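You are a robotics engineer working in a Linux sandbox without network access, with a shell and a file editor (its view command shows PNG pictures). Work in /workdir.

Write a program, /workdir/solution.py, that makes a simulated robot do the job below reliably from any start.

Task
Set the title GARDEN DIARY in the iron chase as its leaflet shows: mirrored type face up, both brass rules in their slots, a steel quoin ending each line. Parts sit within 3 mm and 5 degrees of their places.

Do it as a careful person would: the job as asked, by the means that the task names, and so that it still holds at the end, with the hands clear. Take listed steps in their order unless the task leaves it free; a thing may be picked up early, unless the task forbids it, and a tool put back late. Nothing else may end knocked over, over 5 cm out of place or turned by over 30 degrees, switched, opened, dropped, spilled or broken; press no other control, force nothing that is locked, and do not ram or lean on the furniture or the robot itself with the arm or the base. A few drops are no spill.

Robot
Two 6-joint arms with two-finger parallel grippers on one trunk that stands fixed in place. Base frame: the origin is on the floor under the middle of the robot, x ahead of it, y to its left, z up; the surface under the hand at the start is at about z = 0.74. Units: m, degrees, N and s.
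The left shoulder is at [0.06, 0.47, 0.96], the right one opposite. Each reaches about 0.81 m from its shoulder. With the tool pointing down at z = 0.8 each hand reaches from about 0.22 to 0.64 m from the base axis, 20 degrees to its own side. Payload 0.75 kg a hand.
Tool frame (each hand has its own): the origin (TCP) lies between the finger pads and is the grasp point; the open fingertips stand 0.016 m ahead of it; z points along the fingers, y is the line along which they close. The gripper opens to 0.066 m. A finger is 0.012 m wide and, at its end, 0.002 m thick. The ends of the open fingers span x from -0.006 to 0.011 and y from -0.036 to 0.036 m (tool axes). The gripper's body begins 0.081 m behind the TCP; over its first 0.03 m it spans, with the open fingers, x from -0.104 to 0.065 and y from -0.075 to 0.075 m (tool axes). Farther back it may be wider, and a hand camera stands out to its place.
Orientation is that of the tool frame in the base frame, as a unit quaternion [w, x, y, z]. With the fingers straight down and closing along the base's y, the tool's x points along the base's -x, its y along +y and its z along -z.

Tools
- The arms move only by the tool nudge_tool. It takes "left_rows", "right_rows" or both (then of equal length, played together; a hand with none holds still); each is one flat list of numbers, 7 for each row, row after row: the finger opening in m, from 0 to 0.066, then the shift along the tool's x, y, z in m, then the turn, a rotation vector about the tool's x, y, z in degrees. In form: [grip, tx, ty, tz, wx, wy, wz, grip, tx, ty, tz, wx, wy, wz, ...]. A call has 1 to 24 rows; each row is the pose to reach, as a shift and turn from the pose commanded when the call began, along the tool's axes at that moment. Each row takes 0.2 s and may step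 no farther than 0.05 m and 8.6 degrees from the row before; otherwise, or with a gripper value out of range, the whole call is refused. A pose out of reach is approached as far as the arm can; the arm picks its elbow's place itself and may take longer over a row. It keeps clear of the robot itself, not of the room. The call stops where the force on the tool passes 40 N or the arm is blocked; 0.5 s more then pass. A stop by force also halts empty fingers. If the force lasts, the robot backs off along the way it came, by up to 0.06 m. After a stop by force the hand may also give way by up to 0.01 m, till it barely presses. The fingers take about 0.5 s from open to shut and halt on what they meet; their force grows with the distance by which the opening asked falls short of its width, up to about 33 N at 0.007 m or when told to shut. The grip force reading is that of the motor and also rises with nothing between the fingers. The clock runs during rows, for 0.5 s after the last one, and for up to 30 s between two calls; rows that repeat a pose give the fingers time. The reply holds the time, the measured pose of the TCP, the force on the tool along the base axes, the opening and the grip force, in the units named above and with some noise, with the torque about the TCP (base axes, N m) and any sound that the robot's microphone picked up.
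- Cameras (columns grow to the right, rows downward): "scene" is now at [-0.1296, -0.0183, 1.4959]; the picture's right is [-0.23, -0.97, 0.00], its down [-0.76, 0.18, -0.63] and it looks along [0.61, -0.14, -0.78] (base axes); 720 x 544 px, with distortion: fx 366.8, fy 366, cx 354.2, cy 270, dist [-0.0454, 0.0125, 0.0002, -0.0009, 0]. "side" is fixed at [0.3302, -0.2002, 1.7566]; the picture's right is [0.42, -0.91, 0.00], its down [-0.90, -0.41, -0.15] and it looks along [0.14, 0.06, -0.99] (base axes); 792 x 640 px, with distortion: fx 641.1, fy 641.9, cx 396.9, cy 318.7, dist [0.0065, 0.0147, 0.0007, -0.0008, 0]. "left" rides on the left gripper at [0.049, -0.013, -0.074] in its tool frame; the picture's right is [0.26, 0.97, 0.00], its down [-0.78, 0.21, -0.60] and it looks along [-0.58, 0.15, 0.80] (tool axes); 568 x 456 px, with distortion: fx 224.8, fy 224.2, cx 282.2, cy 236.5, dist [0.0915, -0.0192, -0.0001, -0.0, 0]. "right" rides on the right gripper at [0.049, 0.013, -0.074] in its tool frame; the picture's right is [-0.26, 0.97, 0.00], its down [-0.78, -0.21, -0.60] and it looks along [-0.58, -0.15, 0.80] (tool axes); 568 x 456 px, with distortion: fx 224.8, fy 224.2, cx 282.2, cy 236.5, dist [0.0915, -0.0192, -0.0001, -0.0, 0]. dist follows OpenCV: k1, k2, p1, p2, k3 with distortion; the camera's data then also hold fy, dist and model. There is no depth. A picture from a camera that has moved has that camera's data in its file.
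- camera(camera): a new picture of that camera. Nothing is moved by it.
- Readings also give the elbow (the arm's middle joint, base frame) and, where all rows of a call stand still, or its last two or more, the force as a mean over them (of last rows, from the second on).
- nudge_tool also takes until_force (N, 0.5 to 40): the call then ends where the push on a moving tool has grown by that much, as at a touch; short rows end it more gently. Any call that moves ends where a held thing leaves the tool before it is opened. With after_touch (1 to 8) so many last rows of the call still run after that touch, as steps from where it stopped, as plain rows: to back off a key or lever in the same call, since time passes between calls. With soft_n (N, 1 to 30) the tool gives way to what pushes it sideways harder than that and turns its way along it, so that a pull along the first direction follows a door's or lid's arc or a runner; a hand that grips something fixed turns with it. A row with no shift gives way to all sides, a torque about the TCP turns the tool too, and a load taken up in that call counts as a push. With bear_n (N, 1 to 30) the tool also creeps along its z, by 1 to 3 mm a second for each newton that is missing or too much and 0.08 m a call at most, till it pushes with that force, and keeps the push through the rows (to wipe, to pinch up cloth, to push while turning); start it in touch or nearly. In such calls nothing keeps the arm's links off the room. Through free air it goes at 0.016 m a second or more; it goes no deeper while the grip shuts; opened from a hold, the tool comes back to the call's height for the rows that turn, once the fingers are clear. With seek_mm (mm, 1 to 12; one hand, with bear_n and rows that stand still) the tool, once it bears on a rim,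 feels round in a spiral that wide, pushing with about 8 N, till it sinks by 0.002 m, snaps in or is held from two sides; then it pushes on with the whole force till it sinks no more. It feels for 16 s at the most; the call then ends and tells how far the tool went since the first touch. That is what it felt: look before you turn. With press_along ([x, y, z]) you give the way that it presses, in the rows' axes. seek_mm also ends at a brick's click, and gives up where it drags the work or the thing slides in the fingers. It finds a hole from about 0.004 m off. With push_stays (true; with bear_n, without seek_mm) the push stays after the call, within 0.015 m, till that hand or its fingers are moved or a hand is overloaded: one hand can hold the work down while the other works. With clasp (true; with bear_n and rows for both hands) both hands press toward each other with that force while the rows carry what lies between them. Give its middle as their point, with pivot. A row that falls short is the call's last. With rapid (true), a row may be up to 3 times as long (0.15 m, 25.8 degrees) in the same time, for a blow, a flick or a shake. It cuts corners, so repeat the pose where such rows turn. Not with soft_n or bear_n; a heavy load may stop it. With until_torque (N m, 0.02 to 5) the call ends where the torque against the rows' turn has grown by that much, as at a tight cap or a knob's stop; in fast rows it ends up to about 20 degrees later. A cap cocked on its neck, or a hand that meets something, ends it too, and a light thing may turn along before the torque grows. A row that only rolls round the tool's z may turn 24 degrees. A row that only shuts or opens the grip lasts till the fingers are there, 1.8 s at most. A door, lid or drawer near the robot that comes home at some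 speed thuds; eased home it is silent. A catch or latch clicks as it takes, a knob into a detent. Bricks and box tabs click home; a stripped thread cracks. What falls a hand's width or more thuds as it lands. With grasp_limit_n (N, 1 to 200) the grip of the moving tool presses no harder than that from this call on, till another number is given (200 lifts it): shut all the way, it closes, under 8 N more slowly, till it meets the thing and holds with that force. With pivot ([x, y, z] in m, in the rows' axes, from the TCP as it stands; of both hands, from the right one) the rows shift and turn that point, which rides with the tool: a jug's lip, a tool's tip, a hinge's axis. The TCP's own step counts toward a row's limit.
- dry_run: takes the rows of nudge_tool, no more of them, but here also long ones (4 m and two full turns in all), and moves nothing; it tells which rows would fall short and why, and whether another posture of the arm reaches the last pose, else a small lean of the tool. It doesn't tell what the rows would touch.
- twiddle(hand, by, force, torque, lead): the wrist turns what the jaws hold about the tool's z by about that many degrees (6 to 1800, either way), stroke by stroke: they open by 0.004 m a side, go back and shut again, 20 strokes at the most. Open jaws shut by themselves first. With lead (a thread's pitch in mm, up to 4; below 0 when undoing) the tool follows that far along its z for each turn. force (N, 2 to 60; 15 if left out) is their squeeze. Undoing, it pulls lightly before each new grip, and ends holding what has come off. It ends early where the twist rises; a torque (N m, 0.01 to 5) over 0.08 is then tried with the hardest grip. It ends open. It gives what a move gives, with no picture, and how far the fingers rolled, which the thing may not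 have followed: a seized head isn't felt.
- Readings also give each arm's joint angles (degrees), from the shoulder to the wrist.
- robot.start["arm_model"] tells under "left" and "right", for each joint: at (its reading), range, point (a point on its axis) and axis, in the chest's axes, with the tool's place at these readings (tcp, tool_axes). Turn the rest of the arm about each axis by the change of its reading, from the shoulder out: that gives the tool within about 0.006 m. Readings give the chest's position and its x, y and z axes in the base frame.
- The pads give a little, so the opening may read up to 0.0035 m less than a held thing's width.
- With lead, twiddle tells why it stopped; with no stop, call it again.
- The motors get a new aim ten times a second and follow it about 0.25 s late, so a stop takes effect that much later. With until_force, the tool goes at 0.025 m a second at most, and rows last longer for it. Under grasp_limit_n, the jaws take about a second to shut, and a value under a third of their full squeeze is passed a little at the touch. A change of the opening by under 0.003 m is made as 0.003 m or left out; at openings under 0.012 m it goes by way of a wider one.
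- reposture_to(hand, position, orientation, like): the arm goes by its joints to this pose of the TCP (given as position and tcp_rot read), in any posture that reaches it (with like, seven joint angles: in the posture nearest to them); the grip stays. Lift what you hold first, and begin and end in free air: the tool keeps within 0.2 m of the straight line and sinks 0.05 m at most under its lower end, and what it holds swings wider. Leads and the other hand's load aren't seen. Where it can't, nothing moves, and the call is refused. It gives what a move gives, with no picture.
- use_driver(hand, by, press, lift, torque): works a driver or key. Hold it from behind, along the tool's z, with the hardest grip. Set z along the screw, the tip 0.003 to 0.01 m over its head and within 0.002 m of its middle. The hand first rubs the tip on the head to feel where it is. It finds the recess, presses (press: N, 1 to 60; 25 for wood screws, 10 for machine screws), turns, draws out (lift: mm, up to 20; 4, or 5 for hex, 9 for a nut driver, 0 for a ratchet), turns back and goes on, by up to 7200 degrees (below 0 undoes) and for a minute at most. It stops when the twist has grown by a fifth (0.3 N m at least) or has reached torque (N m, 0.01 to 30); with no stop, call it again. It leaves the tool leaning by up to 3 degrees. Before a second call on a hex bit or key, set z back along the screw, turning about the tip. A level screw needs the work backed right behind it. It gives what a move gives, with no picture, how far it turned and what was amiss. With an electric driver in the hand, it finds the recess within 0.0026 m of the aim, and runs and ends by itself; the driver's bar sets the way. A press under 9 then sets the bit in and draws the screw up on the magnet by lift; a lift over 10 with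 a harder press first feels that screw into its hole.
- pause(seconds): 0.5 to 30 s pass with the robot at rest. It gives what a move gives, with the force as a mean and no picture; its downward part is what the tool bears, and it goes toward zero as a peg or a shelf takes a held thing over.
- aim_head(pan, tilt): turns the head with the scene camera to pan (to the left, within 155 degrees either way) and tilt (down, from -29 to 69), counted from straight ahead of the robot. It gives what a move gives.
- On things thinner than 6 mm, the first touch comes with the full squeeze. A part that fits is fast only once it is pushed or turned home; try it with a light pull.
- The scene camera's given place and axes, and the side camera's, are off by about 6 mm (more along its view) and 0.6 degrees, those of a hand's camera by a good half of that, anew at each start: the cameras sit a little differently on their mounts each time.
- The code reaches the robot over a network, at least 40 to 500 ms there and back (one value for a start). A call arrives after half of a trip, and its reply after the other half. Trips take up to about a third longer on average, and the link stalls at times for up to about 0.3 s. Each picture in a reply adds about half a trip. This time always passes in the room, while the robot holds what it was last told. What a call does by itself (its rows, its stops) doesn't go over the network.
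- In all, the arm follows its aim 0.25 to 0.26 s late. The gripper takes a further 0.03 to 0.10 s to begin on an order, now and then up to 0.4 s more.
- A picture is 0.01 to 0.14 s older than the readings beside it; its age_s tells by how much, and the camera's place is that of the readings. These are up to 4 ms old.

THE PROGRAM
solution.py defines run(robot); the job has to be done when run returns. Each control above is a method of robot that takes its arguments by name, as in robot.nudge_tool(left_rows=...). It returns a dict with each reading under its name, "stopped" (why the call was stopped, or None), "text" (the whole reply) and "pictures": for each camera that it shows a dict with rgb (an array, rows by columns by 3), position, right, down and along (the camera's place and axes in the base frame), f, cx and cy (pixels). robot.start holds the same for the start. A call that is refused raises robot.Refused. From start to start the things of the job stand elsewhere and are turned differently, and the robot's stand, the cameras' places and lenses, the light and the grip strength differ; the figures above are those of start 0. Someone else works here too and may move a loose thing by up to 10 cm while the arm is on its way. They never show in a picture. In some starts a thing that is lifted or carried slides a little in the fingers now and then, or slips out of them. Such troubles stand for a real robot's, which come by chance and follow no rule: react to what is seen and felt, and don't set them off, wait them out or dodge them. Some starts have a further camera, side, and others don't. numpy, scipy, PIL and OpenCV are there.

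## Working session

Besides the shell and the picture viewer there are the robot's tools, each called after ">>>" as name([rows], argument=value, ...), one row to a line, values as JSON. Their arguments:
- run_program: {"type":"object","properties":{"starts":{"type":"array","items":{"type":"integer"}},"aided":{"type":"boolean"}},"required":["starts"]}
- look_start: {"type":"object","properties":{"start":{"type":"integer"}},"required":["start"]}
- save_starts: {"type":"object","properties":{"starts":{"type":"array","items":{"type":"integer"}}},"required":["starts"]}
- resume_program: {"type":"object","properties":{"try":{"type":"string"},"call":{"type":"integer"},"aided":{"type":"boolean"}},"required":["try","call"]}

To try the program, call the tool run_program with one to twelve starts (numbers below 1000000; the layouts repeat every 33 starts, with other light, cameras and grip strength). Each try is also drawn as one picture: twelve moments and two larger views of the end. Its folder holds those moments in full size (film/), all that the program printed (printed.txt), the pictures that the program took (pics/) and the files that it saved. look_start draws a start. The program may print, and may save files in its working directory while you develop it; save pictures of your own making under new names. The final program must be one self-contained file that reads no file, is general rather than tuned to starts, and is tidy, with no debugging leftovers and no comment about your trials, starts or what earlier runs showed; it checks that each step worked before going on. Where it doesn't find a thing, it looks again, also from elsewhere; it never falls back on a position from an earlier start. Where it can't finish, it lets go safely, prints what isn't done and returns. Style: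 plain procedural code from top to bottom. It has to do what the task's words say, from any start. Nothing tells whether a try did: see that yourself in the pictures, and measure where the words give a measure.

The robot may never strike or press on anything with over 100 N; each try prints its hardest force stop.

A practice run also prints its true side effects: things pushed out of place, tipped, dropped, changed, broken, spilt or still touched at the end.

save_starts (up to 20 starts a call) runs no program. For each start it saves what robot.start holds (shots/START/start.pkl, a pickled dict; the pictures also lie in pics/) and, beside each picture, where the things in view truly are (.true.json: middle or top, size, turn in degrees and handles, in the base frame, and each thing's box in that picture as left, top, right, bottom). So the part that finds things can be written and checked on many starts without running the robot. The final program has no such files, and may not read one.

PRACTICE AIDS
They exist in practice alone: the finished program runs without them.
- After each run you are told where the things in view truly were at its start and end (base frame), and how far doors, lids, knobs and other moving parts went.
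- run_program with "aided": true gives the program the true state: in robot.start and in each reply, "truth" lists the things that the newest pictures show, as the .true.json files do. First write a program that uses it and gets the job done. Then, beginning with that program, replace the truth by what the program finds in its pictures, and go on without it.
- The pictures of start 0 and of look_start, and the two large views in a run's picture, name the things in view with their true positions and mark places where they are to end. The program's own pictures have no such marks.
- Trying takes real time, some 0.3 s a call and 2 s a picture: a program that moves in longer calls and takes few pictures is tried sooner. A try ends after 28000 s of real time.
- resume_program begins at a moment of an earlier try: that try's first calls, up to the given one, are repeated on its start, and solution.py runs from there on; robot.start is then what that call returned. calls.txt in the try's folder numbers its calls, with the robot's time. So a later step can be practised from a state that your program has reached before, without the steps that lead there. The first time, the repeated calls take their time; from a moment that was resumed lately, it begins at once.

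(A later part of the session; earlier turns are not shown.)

```bash
cd /workdir && ls && wc -l src/*.py
```

```text
build.sh
dev
pics
runs
shots
solution.py
src
start0
tmp
   81 src/00_head.py
   90 src/10_geometry.py
  186 src/20_models.py
   90 src/30_find.py
  280 src/40_arm.py
  189 src/50_survey.py
  139 src/60_handling.py
  124 src/70_chase.py
  136 src/80_setting.py
   89 src/90_run.py
 1404 total
```

```bash
cd /workdir && cat src/00_head.py src/10_geometry.py src/20_models.py
```

```text
"""Sets the title GARDEN DIARY in the iron chase: mirrored type, two brass rules and two steel quoins.

The head camera finds the chase and the trays. Each arm calibrates itself on the type that its own camera sees.
The right hand draws the chase into its reach and sets every part; what it cannot reach, a hand first brings to a
clear spot on the table. Lengths are in metres and angles in degrees, except joint angles and twists (radians).
"""
import functools
import itertools

import cv2
import numpy as np
from scipy.ndimage import gaussian_filter1d, maximum_filter
from scipy.optimize import least_squares
from scipy.spatial.transform import Rotation

# The title as the leaflet shows it. Mirrored type runs from the right end of a line to the left.
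LINES = (("G", "A", "R", "D", "E", "N", "quoin"), ("leaf", "D", "I", "A", "R", "Y", "leaf", "quoin"))

# The parts' bodies (along the line, across it, height) and the outlines of their reliefs in tenths of a millimetre.
WIDTHS = {"G": 0.0244, "A": 0.0275, "R": 0.0199, "D": 0.0229, "E": 0.0183, "N": 0.0261, "I": 0.0129, "Y": 0.0215,
          "leaf": 0.0170, "quoin": 0.0220}
SIZE = {**{kind: (width, 0.032, 0.0206) for kind, width in WIDTHS.items()},
        "quoin": (0.022, 0.032, 0.021), "rule": (0.150, 0.008, 0.023)}
LETTERS = tuple("GARDENIY")
EITHER_WAY = ("N", "I", "leaf", "quoin", "rule")   # these look the same after a half turn
RELIEF = 0.0024
GLYPHS = {
    "G": "-84 121 -59 131 -25 139 24 137 65 121 94 89 110 42 113 -19 100 -75 77 -107 51 -127 13 -137 -40 -135 -91 "
         "-121 -92 -35 -111 -26 -110 -11 -15 -11 -15 -26 -41 -33 -40 -109 -19 -115 6 -114 28 -105 45 -83 59 -42 60 "
         "23 51 70 31 104 -5 115 -42 109 -66 93 -69 61 -85 58",
    "A": "-26 138 26 138 109 -113 126 -122 126 -137 54 -137 57 -122 84 -115 63 -48 -25 -48 -47 -115 -23 -122 -20 "
         "-137 -127 -137 -127 -123 -109 -115 / 17 87 57 -23 -18 -23",
    "R": "-15 137 87 137 89 121 69 111 69 -113 87 -122 88 -137 8 -137 11 -121 30 -115 29 -21 10 -25 -34 -137 -89 "
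         "-137 -86 -121 -69 -114 -29 -19 -52 8 -60 47 -58 88 -45 118 / 30 113 29 1 -5 5 -19 28 -20 86 -8 109",
    "D": "-17 137 101 137 103 122 78 110 78 -113 101 -121 103 -136 -23 -137 -58 -123 -84 -97 -101 -43 -103 32 -91 "
         "82 -75 106 -52 126 / 29 113 29 -113 -13 -113 -34 -99 -47 -69 -51 -18 -50 34 -44 65 -33 89 -11 108",
    "E": "-70 138 80 138 79 121 59 112 59 -113 79 -122 81 -138 -78 -137 -81 -60 -69 -61 -58 -112 15 -113 16 -10 "
         "-27 -10 -34 -39 -46 -41 -46 44 -34 44 -28 16 16 15 15 112 -50 111 -58 67 -70 67",
    "N": "-117 137 -37 136 -39 120 -68 112 -67 -34 43 136 121 137 118 120 92 111 91 -115 117 -123 117 -138 38 -137 "
         "42 -123 70 -115 69 75 -68 -135 -90 -139 -89 111 -117 121",
    "I": "-53 135 50 137 49 119 27 112 27 -116 49 -122 49 -137 -52 -137 -50 -122 -25 -114 -25 111 -50 120",
    "Y": "-97 139 -32 138 -35 122 -55 112 -16 5 23 112 1 121 0 139 93 140 96 122 77 113 21 -27 21 -112 48 -121 52 "
         "-137 -55 -138 -52 -121 -25 -113 -24 -27 -77 111 -97 123",
    "leaf": "0 133 47 70 67 -1 47 -74 0 -135 -46 -72 -64 0 -45 71",
}

# The chase: distances from its middle, and heights over the table.
OUTER, INNER = (0.0960, 0.0799), (0.0820, 0.0668)
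CHANNEL, SLOT, SLOT_END = (0.01105, 0.0438), (0.0581, 0.0668), 0.0757
BED, STRIP, FRAME = 0.006, 0.0157, 0.016
TABLE, TABLE_EDGE = 0.74, 0.23
SLAB = (0.198, 0.772, 0.829)   # what the arms stand on, with a margin: its front, underside and top
TRAY, TRAY_FLOOR, TRAY_RIM = (0.290, 0.228), 0.004, 0.011

# Rough colours, as (top, side) for the solids. The sides of steel mirror the ground.
TABLE_COLOUR, TRAY_COLOUR = (195, 150, 90), (105, 68, 45)
BOXWOOD, INK, GREEN = ((200, 160, 95), (125, 92, 46)), ((70, 66, 62), (40, 35, 30)), ((70, 120, 55), (35, 60, 28))
STEEL, BRASS = ((190, 186, 180), None), ((175, 125, 32), (78, 42, 8))
IRON, FURNITURE = ((75, 72, 68), (26, 25, 23)), ((130, 82, 52), (50, 28, 14))
BED_COLOURS = ((185, 178, 160), (40, 40, 40))

# A finger in the tool's frame, y counted outward from the opening: five points round the outline of its end
# (inner face, tip, back), and points that enclose the rest of it.
FINGER_END = np.array([[-10.0, 2.3, -10.0], [-1.05, -0.1, 15.6], [8.9, -0.1, 15.6], [8.9, 2.0, 15.6], [14.1, 12.8, -10.0]]) / 1000
FINGER_ROOT = np.array([[-34, 7, -75], [22, 6, -48], [22, 30, -48], [22, 30, -75], [22, 6, -75]]) / 1000
KNUCKLE = np.array([[x, y, z] for x in (-5, 29) for y in (5, 30) for z in (-42, -62)]) / 1000
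CAMERA_BROW = np.array([[66, y, -61] for y in range(-36, 37, 12)]) / 1000   # the camera's foremost edge
HAND_BODY = np.array([[x, y, z] for x in (-104, -60, -20, 20, 65) for y in (-75, -35, 0, 35, 75) for z in (-81, -111)]) / 1000
PINCH = np.array([0.004, 0.0, 0.0156])   # the middle between the fingertips' edges
OPEN = 0.066

HANDS = ("right", "left")
PARK = {"right": (0.28, -0.48, 1.01), "left": (0.30, 0.45, 1.0)}    # out of the head camera's way
ASIDE = {"right": (0.36, -0.38, 0.88), "left": (0.34, 0.30, 0.92)}   # out of the other hand's way
CARRY = TABLE + 0.068   # height of the fingertips between two places
HOVER = 0.035           # how far over a grasp the hand takes its last look
GRIP_HEIGHT = 0.0132    # fingertips over the foot of a held part
DOWN = np.diag([-1.0, 1.0, -1.0, 1.0])   # fingers straight down, the camera on the robot's side

ARMS = {}    # for each hand: its model, its calibration and its present state
WORLD = {}   # the robot, and what is known of the table
# ---------------------------------------------------------------- geometry

def turn(vector):
    """Rotation matrix of a rotation vector in radians."""
    return cv2.Rodrigues(np.array(vector, float))[0]


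def about(axis, degrees):
    return turn(np.eye(3)["xyz".index(axis)] * np.radians(degrees))


def pose(rotation=np.eye(3), position=(0, 0, 0)):
    T = np.eye(4)
    T[:3, :3], T[:3, 3] = rotation, position
    return T


def shift(x=0.0, y=0.0, z=0.0):
    return pose(position=(x, y, z))


def spin(axis, degrees):
    return pose(about(axis, degrees))


def flat(x, y, z, yaw=0.0):
    return pose(about("z", yaw), (x, y, z))


def yaw_of(T):
    return np.degrees(np.arctan2(T[1, 0] - T[0, 1], T[0, 0] + T[1, 1]))


def lean_of(T):
    return np.degrees(np.arccos(np.clip(T[2, 2], -1, 1)))


def wrap(degrees, period=360.0):
    return (degrees + period / 2) % period - period / 2


def inverse(T):
    return pose(T[:3, :3].T, -T[:3, :3].T @ T[:3, 3])


def apply(T, points):
    return np.asarray(points) @ T[:3, :3].T + T[:3, 3]


def twist(T):
    """A pose as six numbers: its shift and its rotation vector."""
    return np.r_[T[:3, 3], Rotation.from_matrix(T[:3, :3]).as_rotvec()]


def untwist(six):
    return pose(turn(six[3:]), six[:3])


def apart(A, B):
    """Distance between two poses, seen from above."""
    return np.linalg.norm(A[:2, 3] - B[:2, 3])


def squared_up(matrix):
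    u, _, v = np.linalg.svd(matrix)
    return u @ v


def project(view, points):
    """Pixels of points that are given in the camera's frame."""
    depth = np.maximum(points[..., 2], 1e-4)
    x, y = points[..., 0] / depth, points[..., 1] / depth
    k1, k2, p1, p2, k3 = view["dist"]
    r2 = np.minimum(x * x + y * y, 3.5)
    scale = 1 + r2 * (k1 + r2 * (k2 + r2 * k3))
    return np.stack([view["f"] * (x * scale + 2 * p1 * x * y + p2 * (r2 + 2 * x * x)) + view["cx"],
                     view["fy"] * (y * scale + 2 * p2 * x * y + p1 * (r2 + 2 * y * y)) + view["cy"]], -1)


def rays(view, pixels):
    """Directions of pixels in the camera's frame."""
    lens = np.array([[view["f"], 0, view["cx"]], [0, view["fy"], view["cy"]], [0, 0, 1]])
    plane = cv2.undistortPointsIter(np.array(pixels, float).reshape(-1, 1, 2), lens, np.array(view["dist"], float),
                                    None, None, (cv2.TERM_CRITERIA_COUNT, 10, 0)).reshape(-1, 2)
    return np.c_[plane, np.ones(len(plane))]


def sample(image, pixels, outside=0):
    pixels = pixels.astype(np.float32)
    return cv2.remap(image, pixels[..., 0], pixels[..., 1], cv2.INTER_LINEAR, borderValue=outside)
# ---------------------------------------------------------------- models of the things

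def block(low, high, colours, relief=None):
    """A box with a top and a side colour; a relief is a box cut to the outline of a glyph."""
    low, high = np.array(low, float), np.array(high, float)
    return dict(T=shift(*(low + high) / 2), half=(high - low) / 2, colours=colours, relief=relief)


def placed(model, T):
    return [dict(box, T=T @ box["T"]) for box in model]


def glyph_outlines(kind):
    return [np.array(loop.split(), float).reshape(-1, 2) * 1e-4 for loop in GLYPHS[kind].split("/")]


@functools.cache
def glyph_stencil(kind):
    """The glyph as a picture of 0.1 mm pixels, indexed by [y, x], its middle at [200, 200]."""
    loops = [np.round(loop * 1e4 + 200).astype(np.int32) for loop in glyph_outlines(kind)]
    return cv2.fillPoly(np.zeros((401, 401), np.uint8), loops, 1)


def part_model(kind):
    """A part's frame has its origin in the middle of the foot, x along the line and y toward the glyph's head."""
    x, y, z = SIZE[kind]
    body = block([-x / 2, -y / 2, 0], [x / 2, y / 2, z], {"quoin": STEEL, "rule": BRASS}.get(kind, BOXWOOD))
    if kind not in GLYPHS:
        return [body]
    return [body, block([-x / 2, -y / 2, z], [x / 2, y / 2, z + RELIEF], GREEN if kind == "leaf" else INK, kind)]


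def chase_model():
    """The chase's frame has its origin on the table under its middle, x along the lines and y toward the first line."""
    model = [block([-INNER[0], -INNER[1], 0], [*INNER, BED], BED_COLOURS),
             block([-INNER[0], -CHANNEL[0], 0], [INNER[0], CHANNEL[0], STRIP], FURNITURE),
             block([INNER[0], -OUTER[1], 0], [*OUTER, FRAME], IRON),
             block([-INNER[0], INNER[1], 0], [INNER[0], OUTER[1], FRAME], IRON),
             block([-INNER[0], CHANNEL[1], 0], [INNER[0], SLOT[0], STRIP], FURNITURE),
             block([SLOT_END, SLOT[0], 0], [INNER[0], SLOT[1], STRIP], FURNITURE),
             block([-INNER[0], SLOT[0], 0], [-SLOT_END, SLOT[1], STRIP], FURNITURE)]
    return model + placed(model[2:], spin("z", 180))


def tray_model():
    return [block([-TRAY[0] / 2, -TRAY[1] / 2, 0], [TRAY[0] / 2, TRAY[1] / 2, TRAY_RIM], (TRAY_COLOUR, TRAY_COLOUR))]


def cast(eye, directions, model, ground):
    """The colours that rays from the eye meet in a model, and after how many of their lengths."""
    nearest = np.full(len(directions), np.inf)
    colours = np.tile(np.array(ground, float), (len(directions), 1))
    for box in model:
        start, along = apply(inverse(box["T"]), eye), directions @ box["T"][:3, :3] + 1e-12
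        middle, reach = -start / along, box["half"] / np.abs(along)
        entries = middle - reach
        entry, leave = entries.max(1), (middle + reach).min(1)
        hit = np.flatnonzero((entry < leave) & (entry > 0) & (entry < nearest))
        side = entries[hit, 2] < entry[hit]
        if box["relief"]:
            depths = np.linspace(entry[hit], leave[hit], 5)
            cells = np.round((start[:2] + depths[..., None] * along[hit, :2]) * 1e4).astype(int) + 200
            inside = glyph_stencil(box["relief"])[cells[..., 1], cells[..., 0]] > 0
            hit, side = hit[inside.any(0)], (side | ~inside[0])[inside.any(0)]
        nearest[hit] = entry[hit]
        top, flank = box["colours"]
        colours[hit] = np.where(side[:, None], flank or 0.7 * np.array(ground), top)
    return colours, nearest


def edge_points(model, spacing):
    """Points along all edges of a model, and the edges' directions there."""
    points, directions = [], []
    for box in model:
        x, y, z = box["half"]
        loops = glyph_outlines(box["relief"]) if box["relief"] else [np.array([[x, y], [-x, y], [-x, -y], [x, -y]])]
        edges = [([*a, level], [*b, level]) for loop in loops for a, b in zip(loop, np.roll(loop, 1, 0)) for level in (z, -z)]
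        if not box["relief"]:
            edges += [([*corner, z], [*corner, -z]) for corner in loops[0]]
        for a, b in apply(box["T"], np.array(edges)):
            length = np.linalg.norm(b - a)
            count = int(length / spacing + 0.3)
            points += [a + (b - a) * (i + 0.5) / count for i in range(count)]
            directions += [(b - a) / length] * count
    return np.array(points), np.array(directions)


# ---------------------------------------------------------------- fitting a model to a picture

PROFILE = 3.0   # pixels on each side of an edge that are compared


def brightness(colours):
    return np.log(colours[..., 0] + 25)


def greyness(colours):
    """High on iron, steel and ink, low on wood."""
    return (colours[..., 2] + 8) / (colours[..., 0] + 8)


def yellowness(colours):
    """High on brass, also where it glares."""
    return np.maximum((colours[..., 1] - colours[..., 2]) / (colours[..., 1] + 15), (colours[..., 1] - 150) / 130)


def outlined(colours, model):
    """What shows a model's edges best: its colours, or of a metal, which mirrors the room, only the hue."""
    hue = {BRASS: yellowness, STEEL: greyness}.get(model[0]["colours"])
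    return colours if hue is None else 300 * np.maximum(hue(colours), 0)[..., None]


def match_edges(view, T, edges, scene, ground, reach):
    """Finds a model's visible edges within reach pixels of where the pose T (in the camera's frame) puts them.

    Returns the indices of the points sought, which of them were found, their pixels and the edges' normals there."""
    points, directions = edges
    seen = apply(T, points)
    pixels = project(view, seen)
    along = project(view, apply(T, points + 1e-4 * directions)) - pixels
    along /= np.linalg.norm(along, axis=1, keepdims=True) + 1e-12
    normals = np.c_[-along[:, 1], along[:, 0]]
    back = inverse(T)

    def across(keep, offsets):
        return pixels[keep, None] + np.asarray(offsets)[None, :, None] * normals[keep, None]

    def expected(keep, offsets):
        colours, depths = cast(back[:3, 3], rays(view, across(keep, offsets)) @ back[:3, :3].T, scene, ground)
        return outlined(colours.reshape(len(keep), -1, 3), scene), depths.reshape(len(keep), -1)

    keep = np.flatnonzero((seen[:, 2] > 0.02) & (np.hypot(seen[:, 0], seen[:, 1]) < 1.7 * seen[:, 2]))
    if len(keep):
        keep = keep[sample(view["open"], across(keep, [-PROFILE - 1, 0, PROFILE + 1])).min(1) > 0]
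    if len(keep):
        colours, depths = expected(keep, [-0.35, 0.35])
        keep = keep[(np.ptp(colours, axis=1).max(1) > 25) & (depths.max(1) > seen[keep, 2] - 0.002)]
    if not len(keep):
        return keep, keep > 0, pixels[:0], normals[:0]
    wanted = expected(keep, np.arange(-PROFILE - 2, PROFILE + 2.01, 0.25) + 1e-3)[0]
    wanted = np.sqrt(gaussian_filter1d(wanted ** 2, 4.0, axis=1))[:, 8:-8:2].transpose(0, 2, 1)
    wanted -= wanted.mean(2, keepdims=True)
    line = across(keep, np.arange(-PROFILE - reach, PROFILE + reach + 0.01, 0.5))
    real = outlined(sum(sample(view["image"], line + side * along[keep, None]) for side in (-1, 0, 1)) / 3, scene)
    real = np.lib.stride_tricks.sliding_window_view(real, wanted.shape[2], axis=1)
    real = real - real.mean(3, keepdims=True)
    strength = np.sqrt((wanted ** 2).sum((1, 2)))[:, None] + 1e-6
    score = np.einsum("kscw,kcw->ks", real, wanted) / strength / np.sqrt((real ** 2).sum((2, 3)) + (0.15 * strength) ** 2)
    best = score[:, 1:-1].argmax(1) + 1
    before, peak, after = (score[np.arange(len(keep)), best + i] for i in (-1, 0, 1))
    offset = (best + np.clip(0.5 * (before - after) / np.minimum(before - 2 * peak + after, -1e-9), -1, 1)) * 0.5 - reach
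    good = (peak > 0.75) & (peak >= before) & (peak >= after)
    return keep, good, (pixels[keep] + offset[:, None] * normals[keep])[good], normals[keep][good]


def fit_model(view, guess, model, leeway, reaches, around=(), ground=TABLE_COLOUR, spacing=0.0015):
    """Refines a model's pose in the camera's frame; leeway is how far the guess may be off, as a twist.

    Returns the pose with its information matrix, the visible points of the edges, and which and how many of them agree."""
    edges, T = edge_points(model, spacing), guess
    prior = np.diag(1 / np.square(leeway))
    for reach in reaches:
        sought, agree, pixels, normals = match_edges(view, T, edges, [*model, *around], ground, reach)
        points = edges[0][sought[agree]]
        if len(points) < 8:
            T, agree, information = guess, agree & False, np.zeros((6, 6))
            break

        def misses(T):
            return ((project(view, apply(T, points)) - pixels) * normals).sum(1)

        for _ in range(5):
            miss = misses(T)
            slope = np.stack([(misses(T @ untwist(step)) - miss) / 1e-5 for step in np.eye(6) * 1e-5], 1)
            spread = max(0.6, 0.4 * (reach - 1), 1.5 * np.median(np.abs(miss)))
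            weight = 1 / (1 + (miss / spread) ** 2) ** 2 / spread ** 2
            information = slope.T @ (slope * weight[:, None])
            T = T @ untwist(-np.linalg.solve(information + prior, slope.T @ (weight * miss) + prior @ twist(inverse(guess) @ T)))
        agree[agree] = np.abs(misses(T)) < 0.8
    return dict(T=T, information=information, points=edges[0][sought], directions=edges[1][sought], agree=agree,
                count=int(agree.sum()), share=agree.sum() / max(1, len(agree)))


def share_of(fit, chosen):
    """The share of some of a fit's points that agree; a handful counts for little."""
    return fit["agree"][chosen].sum() / (chosen.sum() + 2)
```

```bash
cd /workdir && cat src/30_find.py src/40_arm.py
```

```text
# ---------------------------------------------------------------- finding things in a picture

def grid(xs, ys, z):
    return np.stack([*np.meshgrid(xs, ys), np.full((len(ys), len(xs)), z)], -1)


def overhead(view, xs, ys, z):
    """A level plane as seen from straight above, indexed by [y, x], and where the picture shows it."""
    points = apply(inverse(view["T"]), grid(xs, ys, z))
    pixels = project(view, points)
    shown = (sample(view["open"], pixels) > 0) & (np.hypot(points[..., 0], points[..., 1]) < 1.7 * points[..., 2])
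    return sample(view["image"], pixels), shown


@functools.cache
def templates(kind, step):
    """A thing from above at many turns: its feature, the turns, the patterns and the weights of their pixels."""
    if kind == "chase":
        model, feature, rim, turns = chase_model(), greyness, 0.012, np.arange(0, 180, 3.0)
    elif kind == "tray":
        model, feature, rim, turns = tray_model(), brightness, 0.024, np.arange(0, 180, 3.0)
    elif kind in GLYPHS:
        model, feature, rim, turns = part_model(kind), greyness, 0.002, np.arange(0, 360, 10.0)
    elif kind == "quoin":
        model, feature, rim, turns = part_model(kind), greyness, 0.006, np.arange(0, 180, 7.5)
    else:
        model, feature, rim, turns = part_model(kind), yellowness, 0.010, np.arange(0, 180, 2.0)
    half = np.max([np.abs(box["T"][:2, 3]) + box["half"][:2] for box in model], 0) + rim
    radius = int(np.linalg.norm(half) / step) + 1
    fine = np.arange(-3 * radius, 3 * radius + 1) * step / 3
    points = grid(fine, fine, 0.0)
    colours = cast(np.array([0, 0, 10.0]), points.reshape(-1, 3) - [0, 0, 10.0], model, TABLE_COLOUR)[0]
    weight = (np.abs(points[..., :2]) < half).all(-1).astype(np.float32)
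    if kind == "chase":
        weight[(colours.reshape(points.shape) == BED_COLOURS[0]).all(-1) & (np.abs(points[..., 1]) < SLOT[0])] = 0
    pattern = feature(colours.reshape(points.shape)).astype(np.float32)
    both = cv2.GaussianBlur(np.dstack([pattern * weight, weight]), (0, 0), 1.6)
    cells = grid(fine[::3], fine[::3], 0.0)
    turned = np.array([sample(both, (cells @ about("z", yaw))[..., :2] * 3 / step + 3 * radius) for yaw in turns])
    weights = (turned[..., 1] > 0.75).reshape(len(turns), -1).astype(np.float32)
    patterns = (turned[..., 0] / np.maximum(turned[..., 1], 0.1)).reshape(len(turns), -1)
    patterns = (patterns - (patterns * weights).sum(1, keepdims=True) / weights.sum(1, keepdims=True)) * weights
    return feature, turns, patterns / np.linalg.norm(patterns, axis=1, keepdims=True), weights


def scan(view, kinds, xs, ys, z, least):
    """Template search on a level plane. Returns the local best matches as (score, kind, x, y, yaw), best first."""
    step = round(xs[1] - xs[0], 5)
    colours, shown = overhead(view, xs, ys, z)
    matches = []
    if not shown.any():
        return matches
    for kind in kinds:
        feature, turns, patterns, weights = templates(kind, step)
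        image = feature(colours)
        image = np.where(shown, image - np.median(image[shown]), 0).astype(np.float32)
        size = int(round(patterns.shape[1] ** 0.5))
        spread = cv2.blur(image ** 2, (size // 2, size // 2)) - cv2.blur(image, (size // 2, size // 2)) ** 2
        if kind in ("rule", "quoin"):
            worth = image > 0.18
        else:
            worth = spread > 0.06 ** 2 if kind in GLYPHS else shown
        rows, columns = np.nonzero(worth & shown)
        windows = np.lib.stride_tricks.sliding_window_view(np.pad(image, size // 2), (size, size))
        best, which = np.zeros(image.shape), np.zeros(image.shape, int)
        for first in range(0, len(rows), 1000):
            at = rows[first:first + 1000], columns[first:first + 1000]
            patches = windows[at].reshape(len(at[0]), -1)
            area = weights.sum(1)
            variance = patches ** 2 @ weights.T - (patches @ weights.T) ** 2 / area
            score = patches @ patterns.T / np.sqrt(np.maximum(variance, 0) + area * 0.03 ** 2)
            best[at], which[at] = score.max(1), score.argmax(1)
        peaks = np.argwhere((best > least) & (best == maximum_filter(best, max(5, size // 3))))
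        matches += [(best[i, j], kind, xs[j], ys[i], turns[which[i, j]]) for i, j in peaks]
    return sorted(matches, reverse=True)


def finger_points(points, side, opening):
    return (points + [0, opening / 2, 0]) * [1, side, 1]


def past_fingers(view, mount, opening, margin):
    """The pixels of a hand's camera that its fingers leave free."""
    free = np.ones(view["rgb"].shape[:2], np.uint8)
    for side in (-1, 1):
        for piece in (np.vstack([FINGER_END, FINGER_ROOT]), KNUCKLE):
            corners = apply(inverse(mount), finger_points(piece, side, opening))
            lines = np.linspace(corners[:, None], corners[None], 6).reshape(-1, 3)
            cv2.fillConvexPoly(free, cv2.convexHull(project(view, lines).round().astype(np.int32)), 0)
    return cv2.erode(free, np.ones((2 * margin + 1,) * 2, np.uint8), borderValue=0)
# ---------------------------------------------------------------- the arms

JOINTS = [0, 1, 3, 4, 5, 6]   # the six real ones among the seven readings


def camera_pose(picture):
    return pose(squared_up(np.array([picture["right"], picture["down"], picture["along"]]).T), picture["position"])


def set_up_arm(start, hand):
    model = start["arm_model"][hand]
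    chest = pose(squared_up(np.array(start["chest axes"]).T), start["chest position"])
    axes = np.array(model["axis"])[JOINTS] @ chest[:3, :3].T
    zero = np.radians(model["at"])[JOINTS]
    home = chest @ pose(squared_up(np.array(model["tool_axes"]).T), model["tcp"])
    mount = inverse(home) @ camera_pose(start["pictures"][hand])
    ARMS[hand] = dict(points=apply(chest, np.array(model["point"])[JOINTS]), zero=zero, home=home,
                      axes=axes / np.linalg.norm(axes, axis=1, keepdims=True), given_mount=mount,
                      mount=mount, offsets=np.zeros(6), sense=np.sign(axes[0, 2]), q=zero, aim=home,
                      opening=OPEN, gap=start[hand + "_finger_gap"])


def forward(arm, q):
    """The tool's pose at the joint angles q, and its Jacobian."""
    T, axes, points = np.eye(4), [], []
    for axis, point, angle in zip(arm["axes"], arm["points"], q - arm["zero"]):
        axes.append(T[:3, :3] @ axis)
        points.append(apply(T, point))
        rotation = turn(axis * angle)
        T = T @ pose(rotation, point - rotation @ point)
    T = T @ arm["home"]
    return T, np.vstack([np.cross(axes, T[:3, 3] - np.array(points)).T, np.array(axes).T])


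def backward(arm, T, q):
    """The joint angles near q that bring the tool to T, or as near as they can."""
    for _ in range(25):
        here, jacobian = forward(arm, q)
        miss = np.r_[T[:3, 3] - here[:3, 3], Rotation.from_matrix(T[:3, :3] @ here[:3, :3].T).as_rotvec()]
        if np.abs(miss).max() < 1e-6:
            break
        step = np.linalg.solve(jacobian.T @ jacobian + 1e-6 * np.eye(6), jacobian.T @ miss)
        q = q + step * min(1, 0.4 / np.abs(step).max())
        q[2] = max(q[2], 0.3)
    return q


def tool_pose(hand):
    """Where the tool truly is."""
    arm = ARMS[hand]
    return forward(arm, arm["q"] + arm["offsets"])[0]


def from_shoulder(hand, point):
    """Distance and bearing of a point from a shoulder, seen from above."""
    x, y = np.asarray(point)[:2] - ARMS[hand]["points"][0, :2]
    return np.hypot(x, y), np.degrees(np.arctan2(y, x))


def posture(hand, T):
    """The joint readings at which the tool is truly at T, with the elbow up."""
    arm = ARMS[hand]
    bearing = from_shoulder(hand, T[:3, 3])[1]
    usual = [arm["sense"] * bearing, 35, 70, 0, 75, arm["sense"] * (bearing - yaw_of(T @ DOWN))]
    q = backward(arm, T, np.radians(usual)) - arm["offsets"]
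    q[5] = wrap(q[5], 2 * np.pi)
    return q


def clear_of_room(T):
    """Whether a hand at this pose keeps off the wall and off the robot's slab."""
    fingers = [finger_points(piece, side, 0.05) for piece in (FINGER_END, FINGER_ROOT, KNUCKLE) for side in (-1, 1)]
    x, y, z = apply(T, np.vstack([*fingers, CAMERA_BROW, HAND_BODY])).T
    return y.min() > WORLD["wall"] + 0.025 and not np.any((x < SLAB[0]) & (SLAB[1] < z) & (z < SLAB[2]))


def reachable(hand, T, spare=0.0):
    """Whether the arm takes this pose freely and well inside its joints' ranges; spare is a further margin in degrees."""
    arm = ARMS[hand]
    if from_shoulder(hand, T[:3, 3] - 0.2 * T[:3, 2])[0] > 0.62 or not clear_of_room(T):
        return False
    q = posture(hand, T)
    met = np.linalg.norm(forward(arm, q + arm["offsets"])[0][:3, 3] - T[:3, 3]) < 1e-3
    _, shoulder, elbow, twisted, bent, rolled = np.degrees(q)
    return bool(met and shoulder < 67 - spare and 34 + 2 * spare < elbow < 150 and abs(twisted) < 100
                and 15 < bent < 122 and abs(rolled) < 171 - 2 * spare)


def lag_limits(hand, q):
    """How far the joints rest from their aims: after turning forward, and after turning back."""
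    reach = from_shoulder(hand, forward(ARMS[hand], q)[0][:3, 3])[0]
    return np.radians([[-0.18, 0.35, -0.3, -0.2, -0.25, -0.25], [0.18, 0.4 + 3.3 * reach, 0.45, 0.2, 0.25, 0.3]])


def take_readings(reply):
    for hand, arm in ARMS.items():
        w, x, y, z = reply[hand + "_tcp_rot"]
        read = pose(Rotation.from_quat([x, y, z, w]).as_matrix(), reply[hand + "_position"])
        arm["q"] = backward(arm, read, np.radians(reply[hand + "_joint angles"])[JOINTS])
        arm["gap"] = reply[hand + "_finger_gap"]


def send(hand, aims):
    """Plays the motors' aims as rows. Returns whether all of them ran."""
    arm = ARMS[hand]
    steps, last = [], arm["aim"]
    for aim in aims:
        step = twist(inverse(last) @ aim)
        count = int(max(np.linalg.norm(step[:3]) / 0.048, np.linalg.norm(step[3:]) / np.radians(8.2))) + 1
        steps += [last @ untwist(step * (i + 1) / count) for i in range(count)]
        last = aim
    for first in range(0, len(steps), 20):
        chunk = steps[first:first + 20]
        rows = [[arm["opening"], *twist(inverse(arm["aim"]) @ aim) * np.repeat([1, 180 / np.pi], 3)] for aim in chunk]
        reply = WORLD["robot"].nudge_tool(**{hand + "_rows": np.ravel(rows).tolist()})
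        take_readings(reply)
        arm["aim"] = chunk[-1]
        if reply["stopped"] or "short by" in reply["text"]:
            arm["aim"] = forward(arm, arm["q"])[0]
            return False
    return True


def line_to(hand, begin, target, stride):
    """Postures along a straight line from the posture begin to a true pose, the wrist's joints turning evenly."""
    arm = ARMS[hand]
    begin, end = begin + arm["offsets"], posture(hand, target) + arm["offsets"]
    stages = [forward(arm, q)[0] for q in np.linspace(begin, end, 5)]
    swing = sum(np.linalg.norm(twist(inverse(a) @ b)[3:]) for a, b in zip(stages, stages[1:]))
    origin, goal = stages[0][:3, 3], target[:3, 3]
    count = int(max(np.linalg.norm(goal - origin) / stride, np.degrees(swing) / 7.6)) + 1
    return [backward(arm, pose(forward(arm, q)[0][:3, :3], position), q) - arm["offsets"]
            for q, position in zip(np.linspace(begin, end, count + 1), np.linspace(origin, goal, count + 1))][1:]


def move(hand, *targets, opening=None, stride=0.035, dwell=0):
    """Takes the tool through the true poses given, leading each joint by its friction. Returns whether it ran on."""
    arm = ARMS[hand]
    if opening is not None:
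        arm["opening"] = float(np.clip(opening, 0, OPEN))
    path = [arm["q"]]
    for target in targets:
        path += line_to(hand, path[-1], target, stride)
    led = np.ptp(path, axis=0) > np.radians(0.1)
    lag, aims = arm["q"] - backward(arm, arm["aim"], arm["q"]), []
    for before, q in zip(path, path[1:]):
        lag = np.clip(lag - 25 * (q - before) * led, *lag_limits(hand, q))
        aims.append(forward(arm, q - lag)[0])
    aims = aims or [arm["aim"]]
    return send(hand, aims + aims[-1:] * dwell)


def off_by(hand, T):
    """How far the tool is from a pose, a degree counted as 1.2 mm."""
    miss = twist(inverse(T) @ tool_pose(hand))
    return max(np.linalg.norm(miss[:3]), 0.07 * np.linalg.norm(miss[3:]))


def learn_aim(hand, T):
    """After a move through free air to T: what it missed by tells where the motors truly aim."""
    arm = ARMS[hand]
    miss = arm["q"] - posture(hand, T)
    arm["aim"] = forward(arm, backward(arm, arm["aim"], arm["q"]) + miss - 0.4 * np.clip(miss, -0.01, 0.01))[0]


def settle(hand, T, tolerance):
    """Brings the tool to rest at T, each time from above, so that friction acts alike. Returns whether it is there."""
    for _ in range(4):
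        if not move(hand, *(shift(z=z) @ T for z in (0.02, 0.02, 0.015, 0.01, 0.006, 0.003, 0))) or off_by(hand, T) > 0.007:
            return False
        learn_aim(hand, T)
        if off_by(hand, T) < tolerance:
            break
    return off_by(hand, T) < 2 * tolerance


def lifted(T):
    """A pose raised, if need be, to the height at which the fingers pass over everything on the table."""
    return shift(z=max(0, CARRY + 0.0004 * (180 - lean_of(T)) - apply(T, PINCH)[2])) @ T


def travel(hand, T, opening=None):
    """Goes up, over and down to a pose in free air, once the other hand is aside. Returns whether it got there."""
    if WORLD["working"] not in (hand, None):
        park(WORLD["working"], ASIDE)
    WORLD["working"] = hand
    for _ in range(3):
        up, over = lifted(tool_pose(hand)), lifted(T)
        if not move(hand, up, up, over, over, T, opening=opening, dwell=1):
            return False
        learn_aim(hand, T)
        if off_by(hand, T) < 0.012:
            return True
    return False


def park(hand, place=PARK):
    travel(hand, shift(*place[hand]) @ DOWN)
    WORLD["working"] = None


# ---------------------------------------------------------------- the cameras

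def look(camera):
    """A new picture, with the camera's best known pose T and the pixels that show the room."""
    view = dict(WORLD["robot"].camera(camera=camera)["pictures"][camera], camera=camera)
    view["image"] = view["rgb"].astype(np.float32)
    if camera in ARMS:
        arm = ARMS[camera]
        arm["q"] = view["q"] = backward(arm, camera_pose(view) @ inverse(arm["given_mount"]), arm["q"])
        view["gap"] = arm["gap"]
        return aligned(view)
    return dict(view, T=camera_pose(view), open=np.ones(view["rgb"].shape[:2], np.uint8))


def aligned(view):
    """A hand's picture under the arm's present calibration."""
    arm = ARMS[view["camera"]]
    return dict(view, T=forward(arm, view["q"] + arm["offsets"])[0] @ arm["mount"],
                open=past_fingers(view, arm["mount"], view["gap"], 2))


def measure_mount(views):
    """Finds the camera's place on its hand from the outline of the fingers. Returns whether that outline was met."""
    arm, view = ARMS[views[0]["camera"]], views[0]
    light = np.log(cv2.GaussianBlur(np.max([v["image"].max(2) for v in views], 0), (0, 0), 0.7) + 40)
    points, ahead, inside = [], [], []
    for side in (-1, 1):
        corners = finger_points(FINGER_END, side, view["gap"])
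        for a, b, shares in ((0, 1, np.linspace(0.05, 0.92, 10)), (1, 2, np.linspace(0.25, 0.75, 6)), (4, 3, np.linspace(0.3, 0.92, 10))):
            points += [corners[a] + share * (corners[b] - corners[a]) for share in shares]
            ahead += [corners[a] + (share + 0.01) * (corners[b] - corners[a]) for share in shares]
            inside += [corners.mean(0)] * len(shares)

    def pixels(error, points):
        return project(view, apply(inverse(arm["given_mount"] @ untwist(error)), points))

    error, leeway = np.zeros(6), np.array([0.003, 0.003, 0.005, 0.005, 0.005, 0.005])
    for reach in (20, 12, 8, 5, 3):
        at = pixels(error, points)
        normals = (pixels(error, ahead) - at) @ [[0, 1], [-1, 0]]
        normals *= (np.sign(((at - pixels(error, inside)) * normals).sum(1)) / np.linalg.norm(normals, axis=1))[:, None]
        steps = np.arange(-reach, reach + 0.1, 0.25)
        slope = gaussian_filter1d(sample(light, at[:, None] + steps[None, :, None] * normals[:, None]), 2, axis=1, order=1)
        found = at + steps[slope.argmax(1), None] * normals
        error = least_squares(lambda e: np.r_[((pixels(e, points) - found) * normals).sum(1), e / leeway], error,
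                              x_scale=leeway, loss="cauchy", f_scale=max(1, reach / 4)).x
    met = np.mean(np.abs(((pixels(error, points) - found) * normals).sum(1)) < 1) > 0.75
    if met:
        arm["mount"] = arm["given_mount"] @ untwist(error)
    return met


def calibrate(hand, sightings):
    """Fits the joints' zero errors so that each upright landmark stands at one place in all pictures.

    A sighting is (view, fit, name of the landmark, height of its foot). Returns the typical miss in metres."""
    arm = ARMS[hand]
    names = sorted({name for _, _, name, _ in sightings})
    first = {name: view["T"] @ fit["T"] for view, fit, name, _ in sightings}
    floor = np.diag(np.square([0.0004] * 3 + [0.004] * 3))
    weights = [np.linalg.cholesky(np.linalg.inv(4 * np.linalg.inv(fit["information"] + np.eye(6)) + floor)).T
               for _, fit, _, _ in sightings]

    def misses(x):
        mount = arm["mount"] @ untwist(x[6:12])
        cameras = {id(view): view for view, _, _, _ in sightings}
        cameras = {key: forward(arm, view["q"] + x[:6])[0] @ mount for key, view in cameras.items()}
        places = dict(zip(names, x[12:].reshape(-1, 3)))
        return [twist(inverse(cameras[id(view)] @ fit["T"]) @ flat(*places[name][:2], z, np.degrees(places[name][2])))
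                for view, fit, name, z in sightings]

    leeway = np.r_[np.radians([2.5] * 6), 0.0004, 0.0004, 0.0006, 0.004, 0.004, 0.004]
    x = np.r_[arm["offsets"], np.zeros(6), np.ravel([[*first[name][:2, 3], np.radians(yaw_of(first[name]))] for name in names])]
    for loss in ("soft_l1", "cauchy"):
        x = least_squares(lambda x: np.r_[np.ravel([w @ m for w, m in zip(weights, misses(x))]), x[:12] / leeway], x,
                          loss=loss, f_scale=2.0, x_scale="jac", max_nfev=30).x
    typical = np.median(np.linalg.norm(np.array(misses(x))[:, :2], axis=1))
    arm["offsets"], arm["mount"] = x[:6], arm["mount"] @ untwist(x[6:12])
    return typical
```

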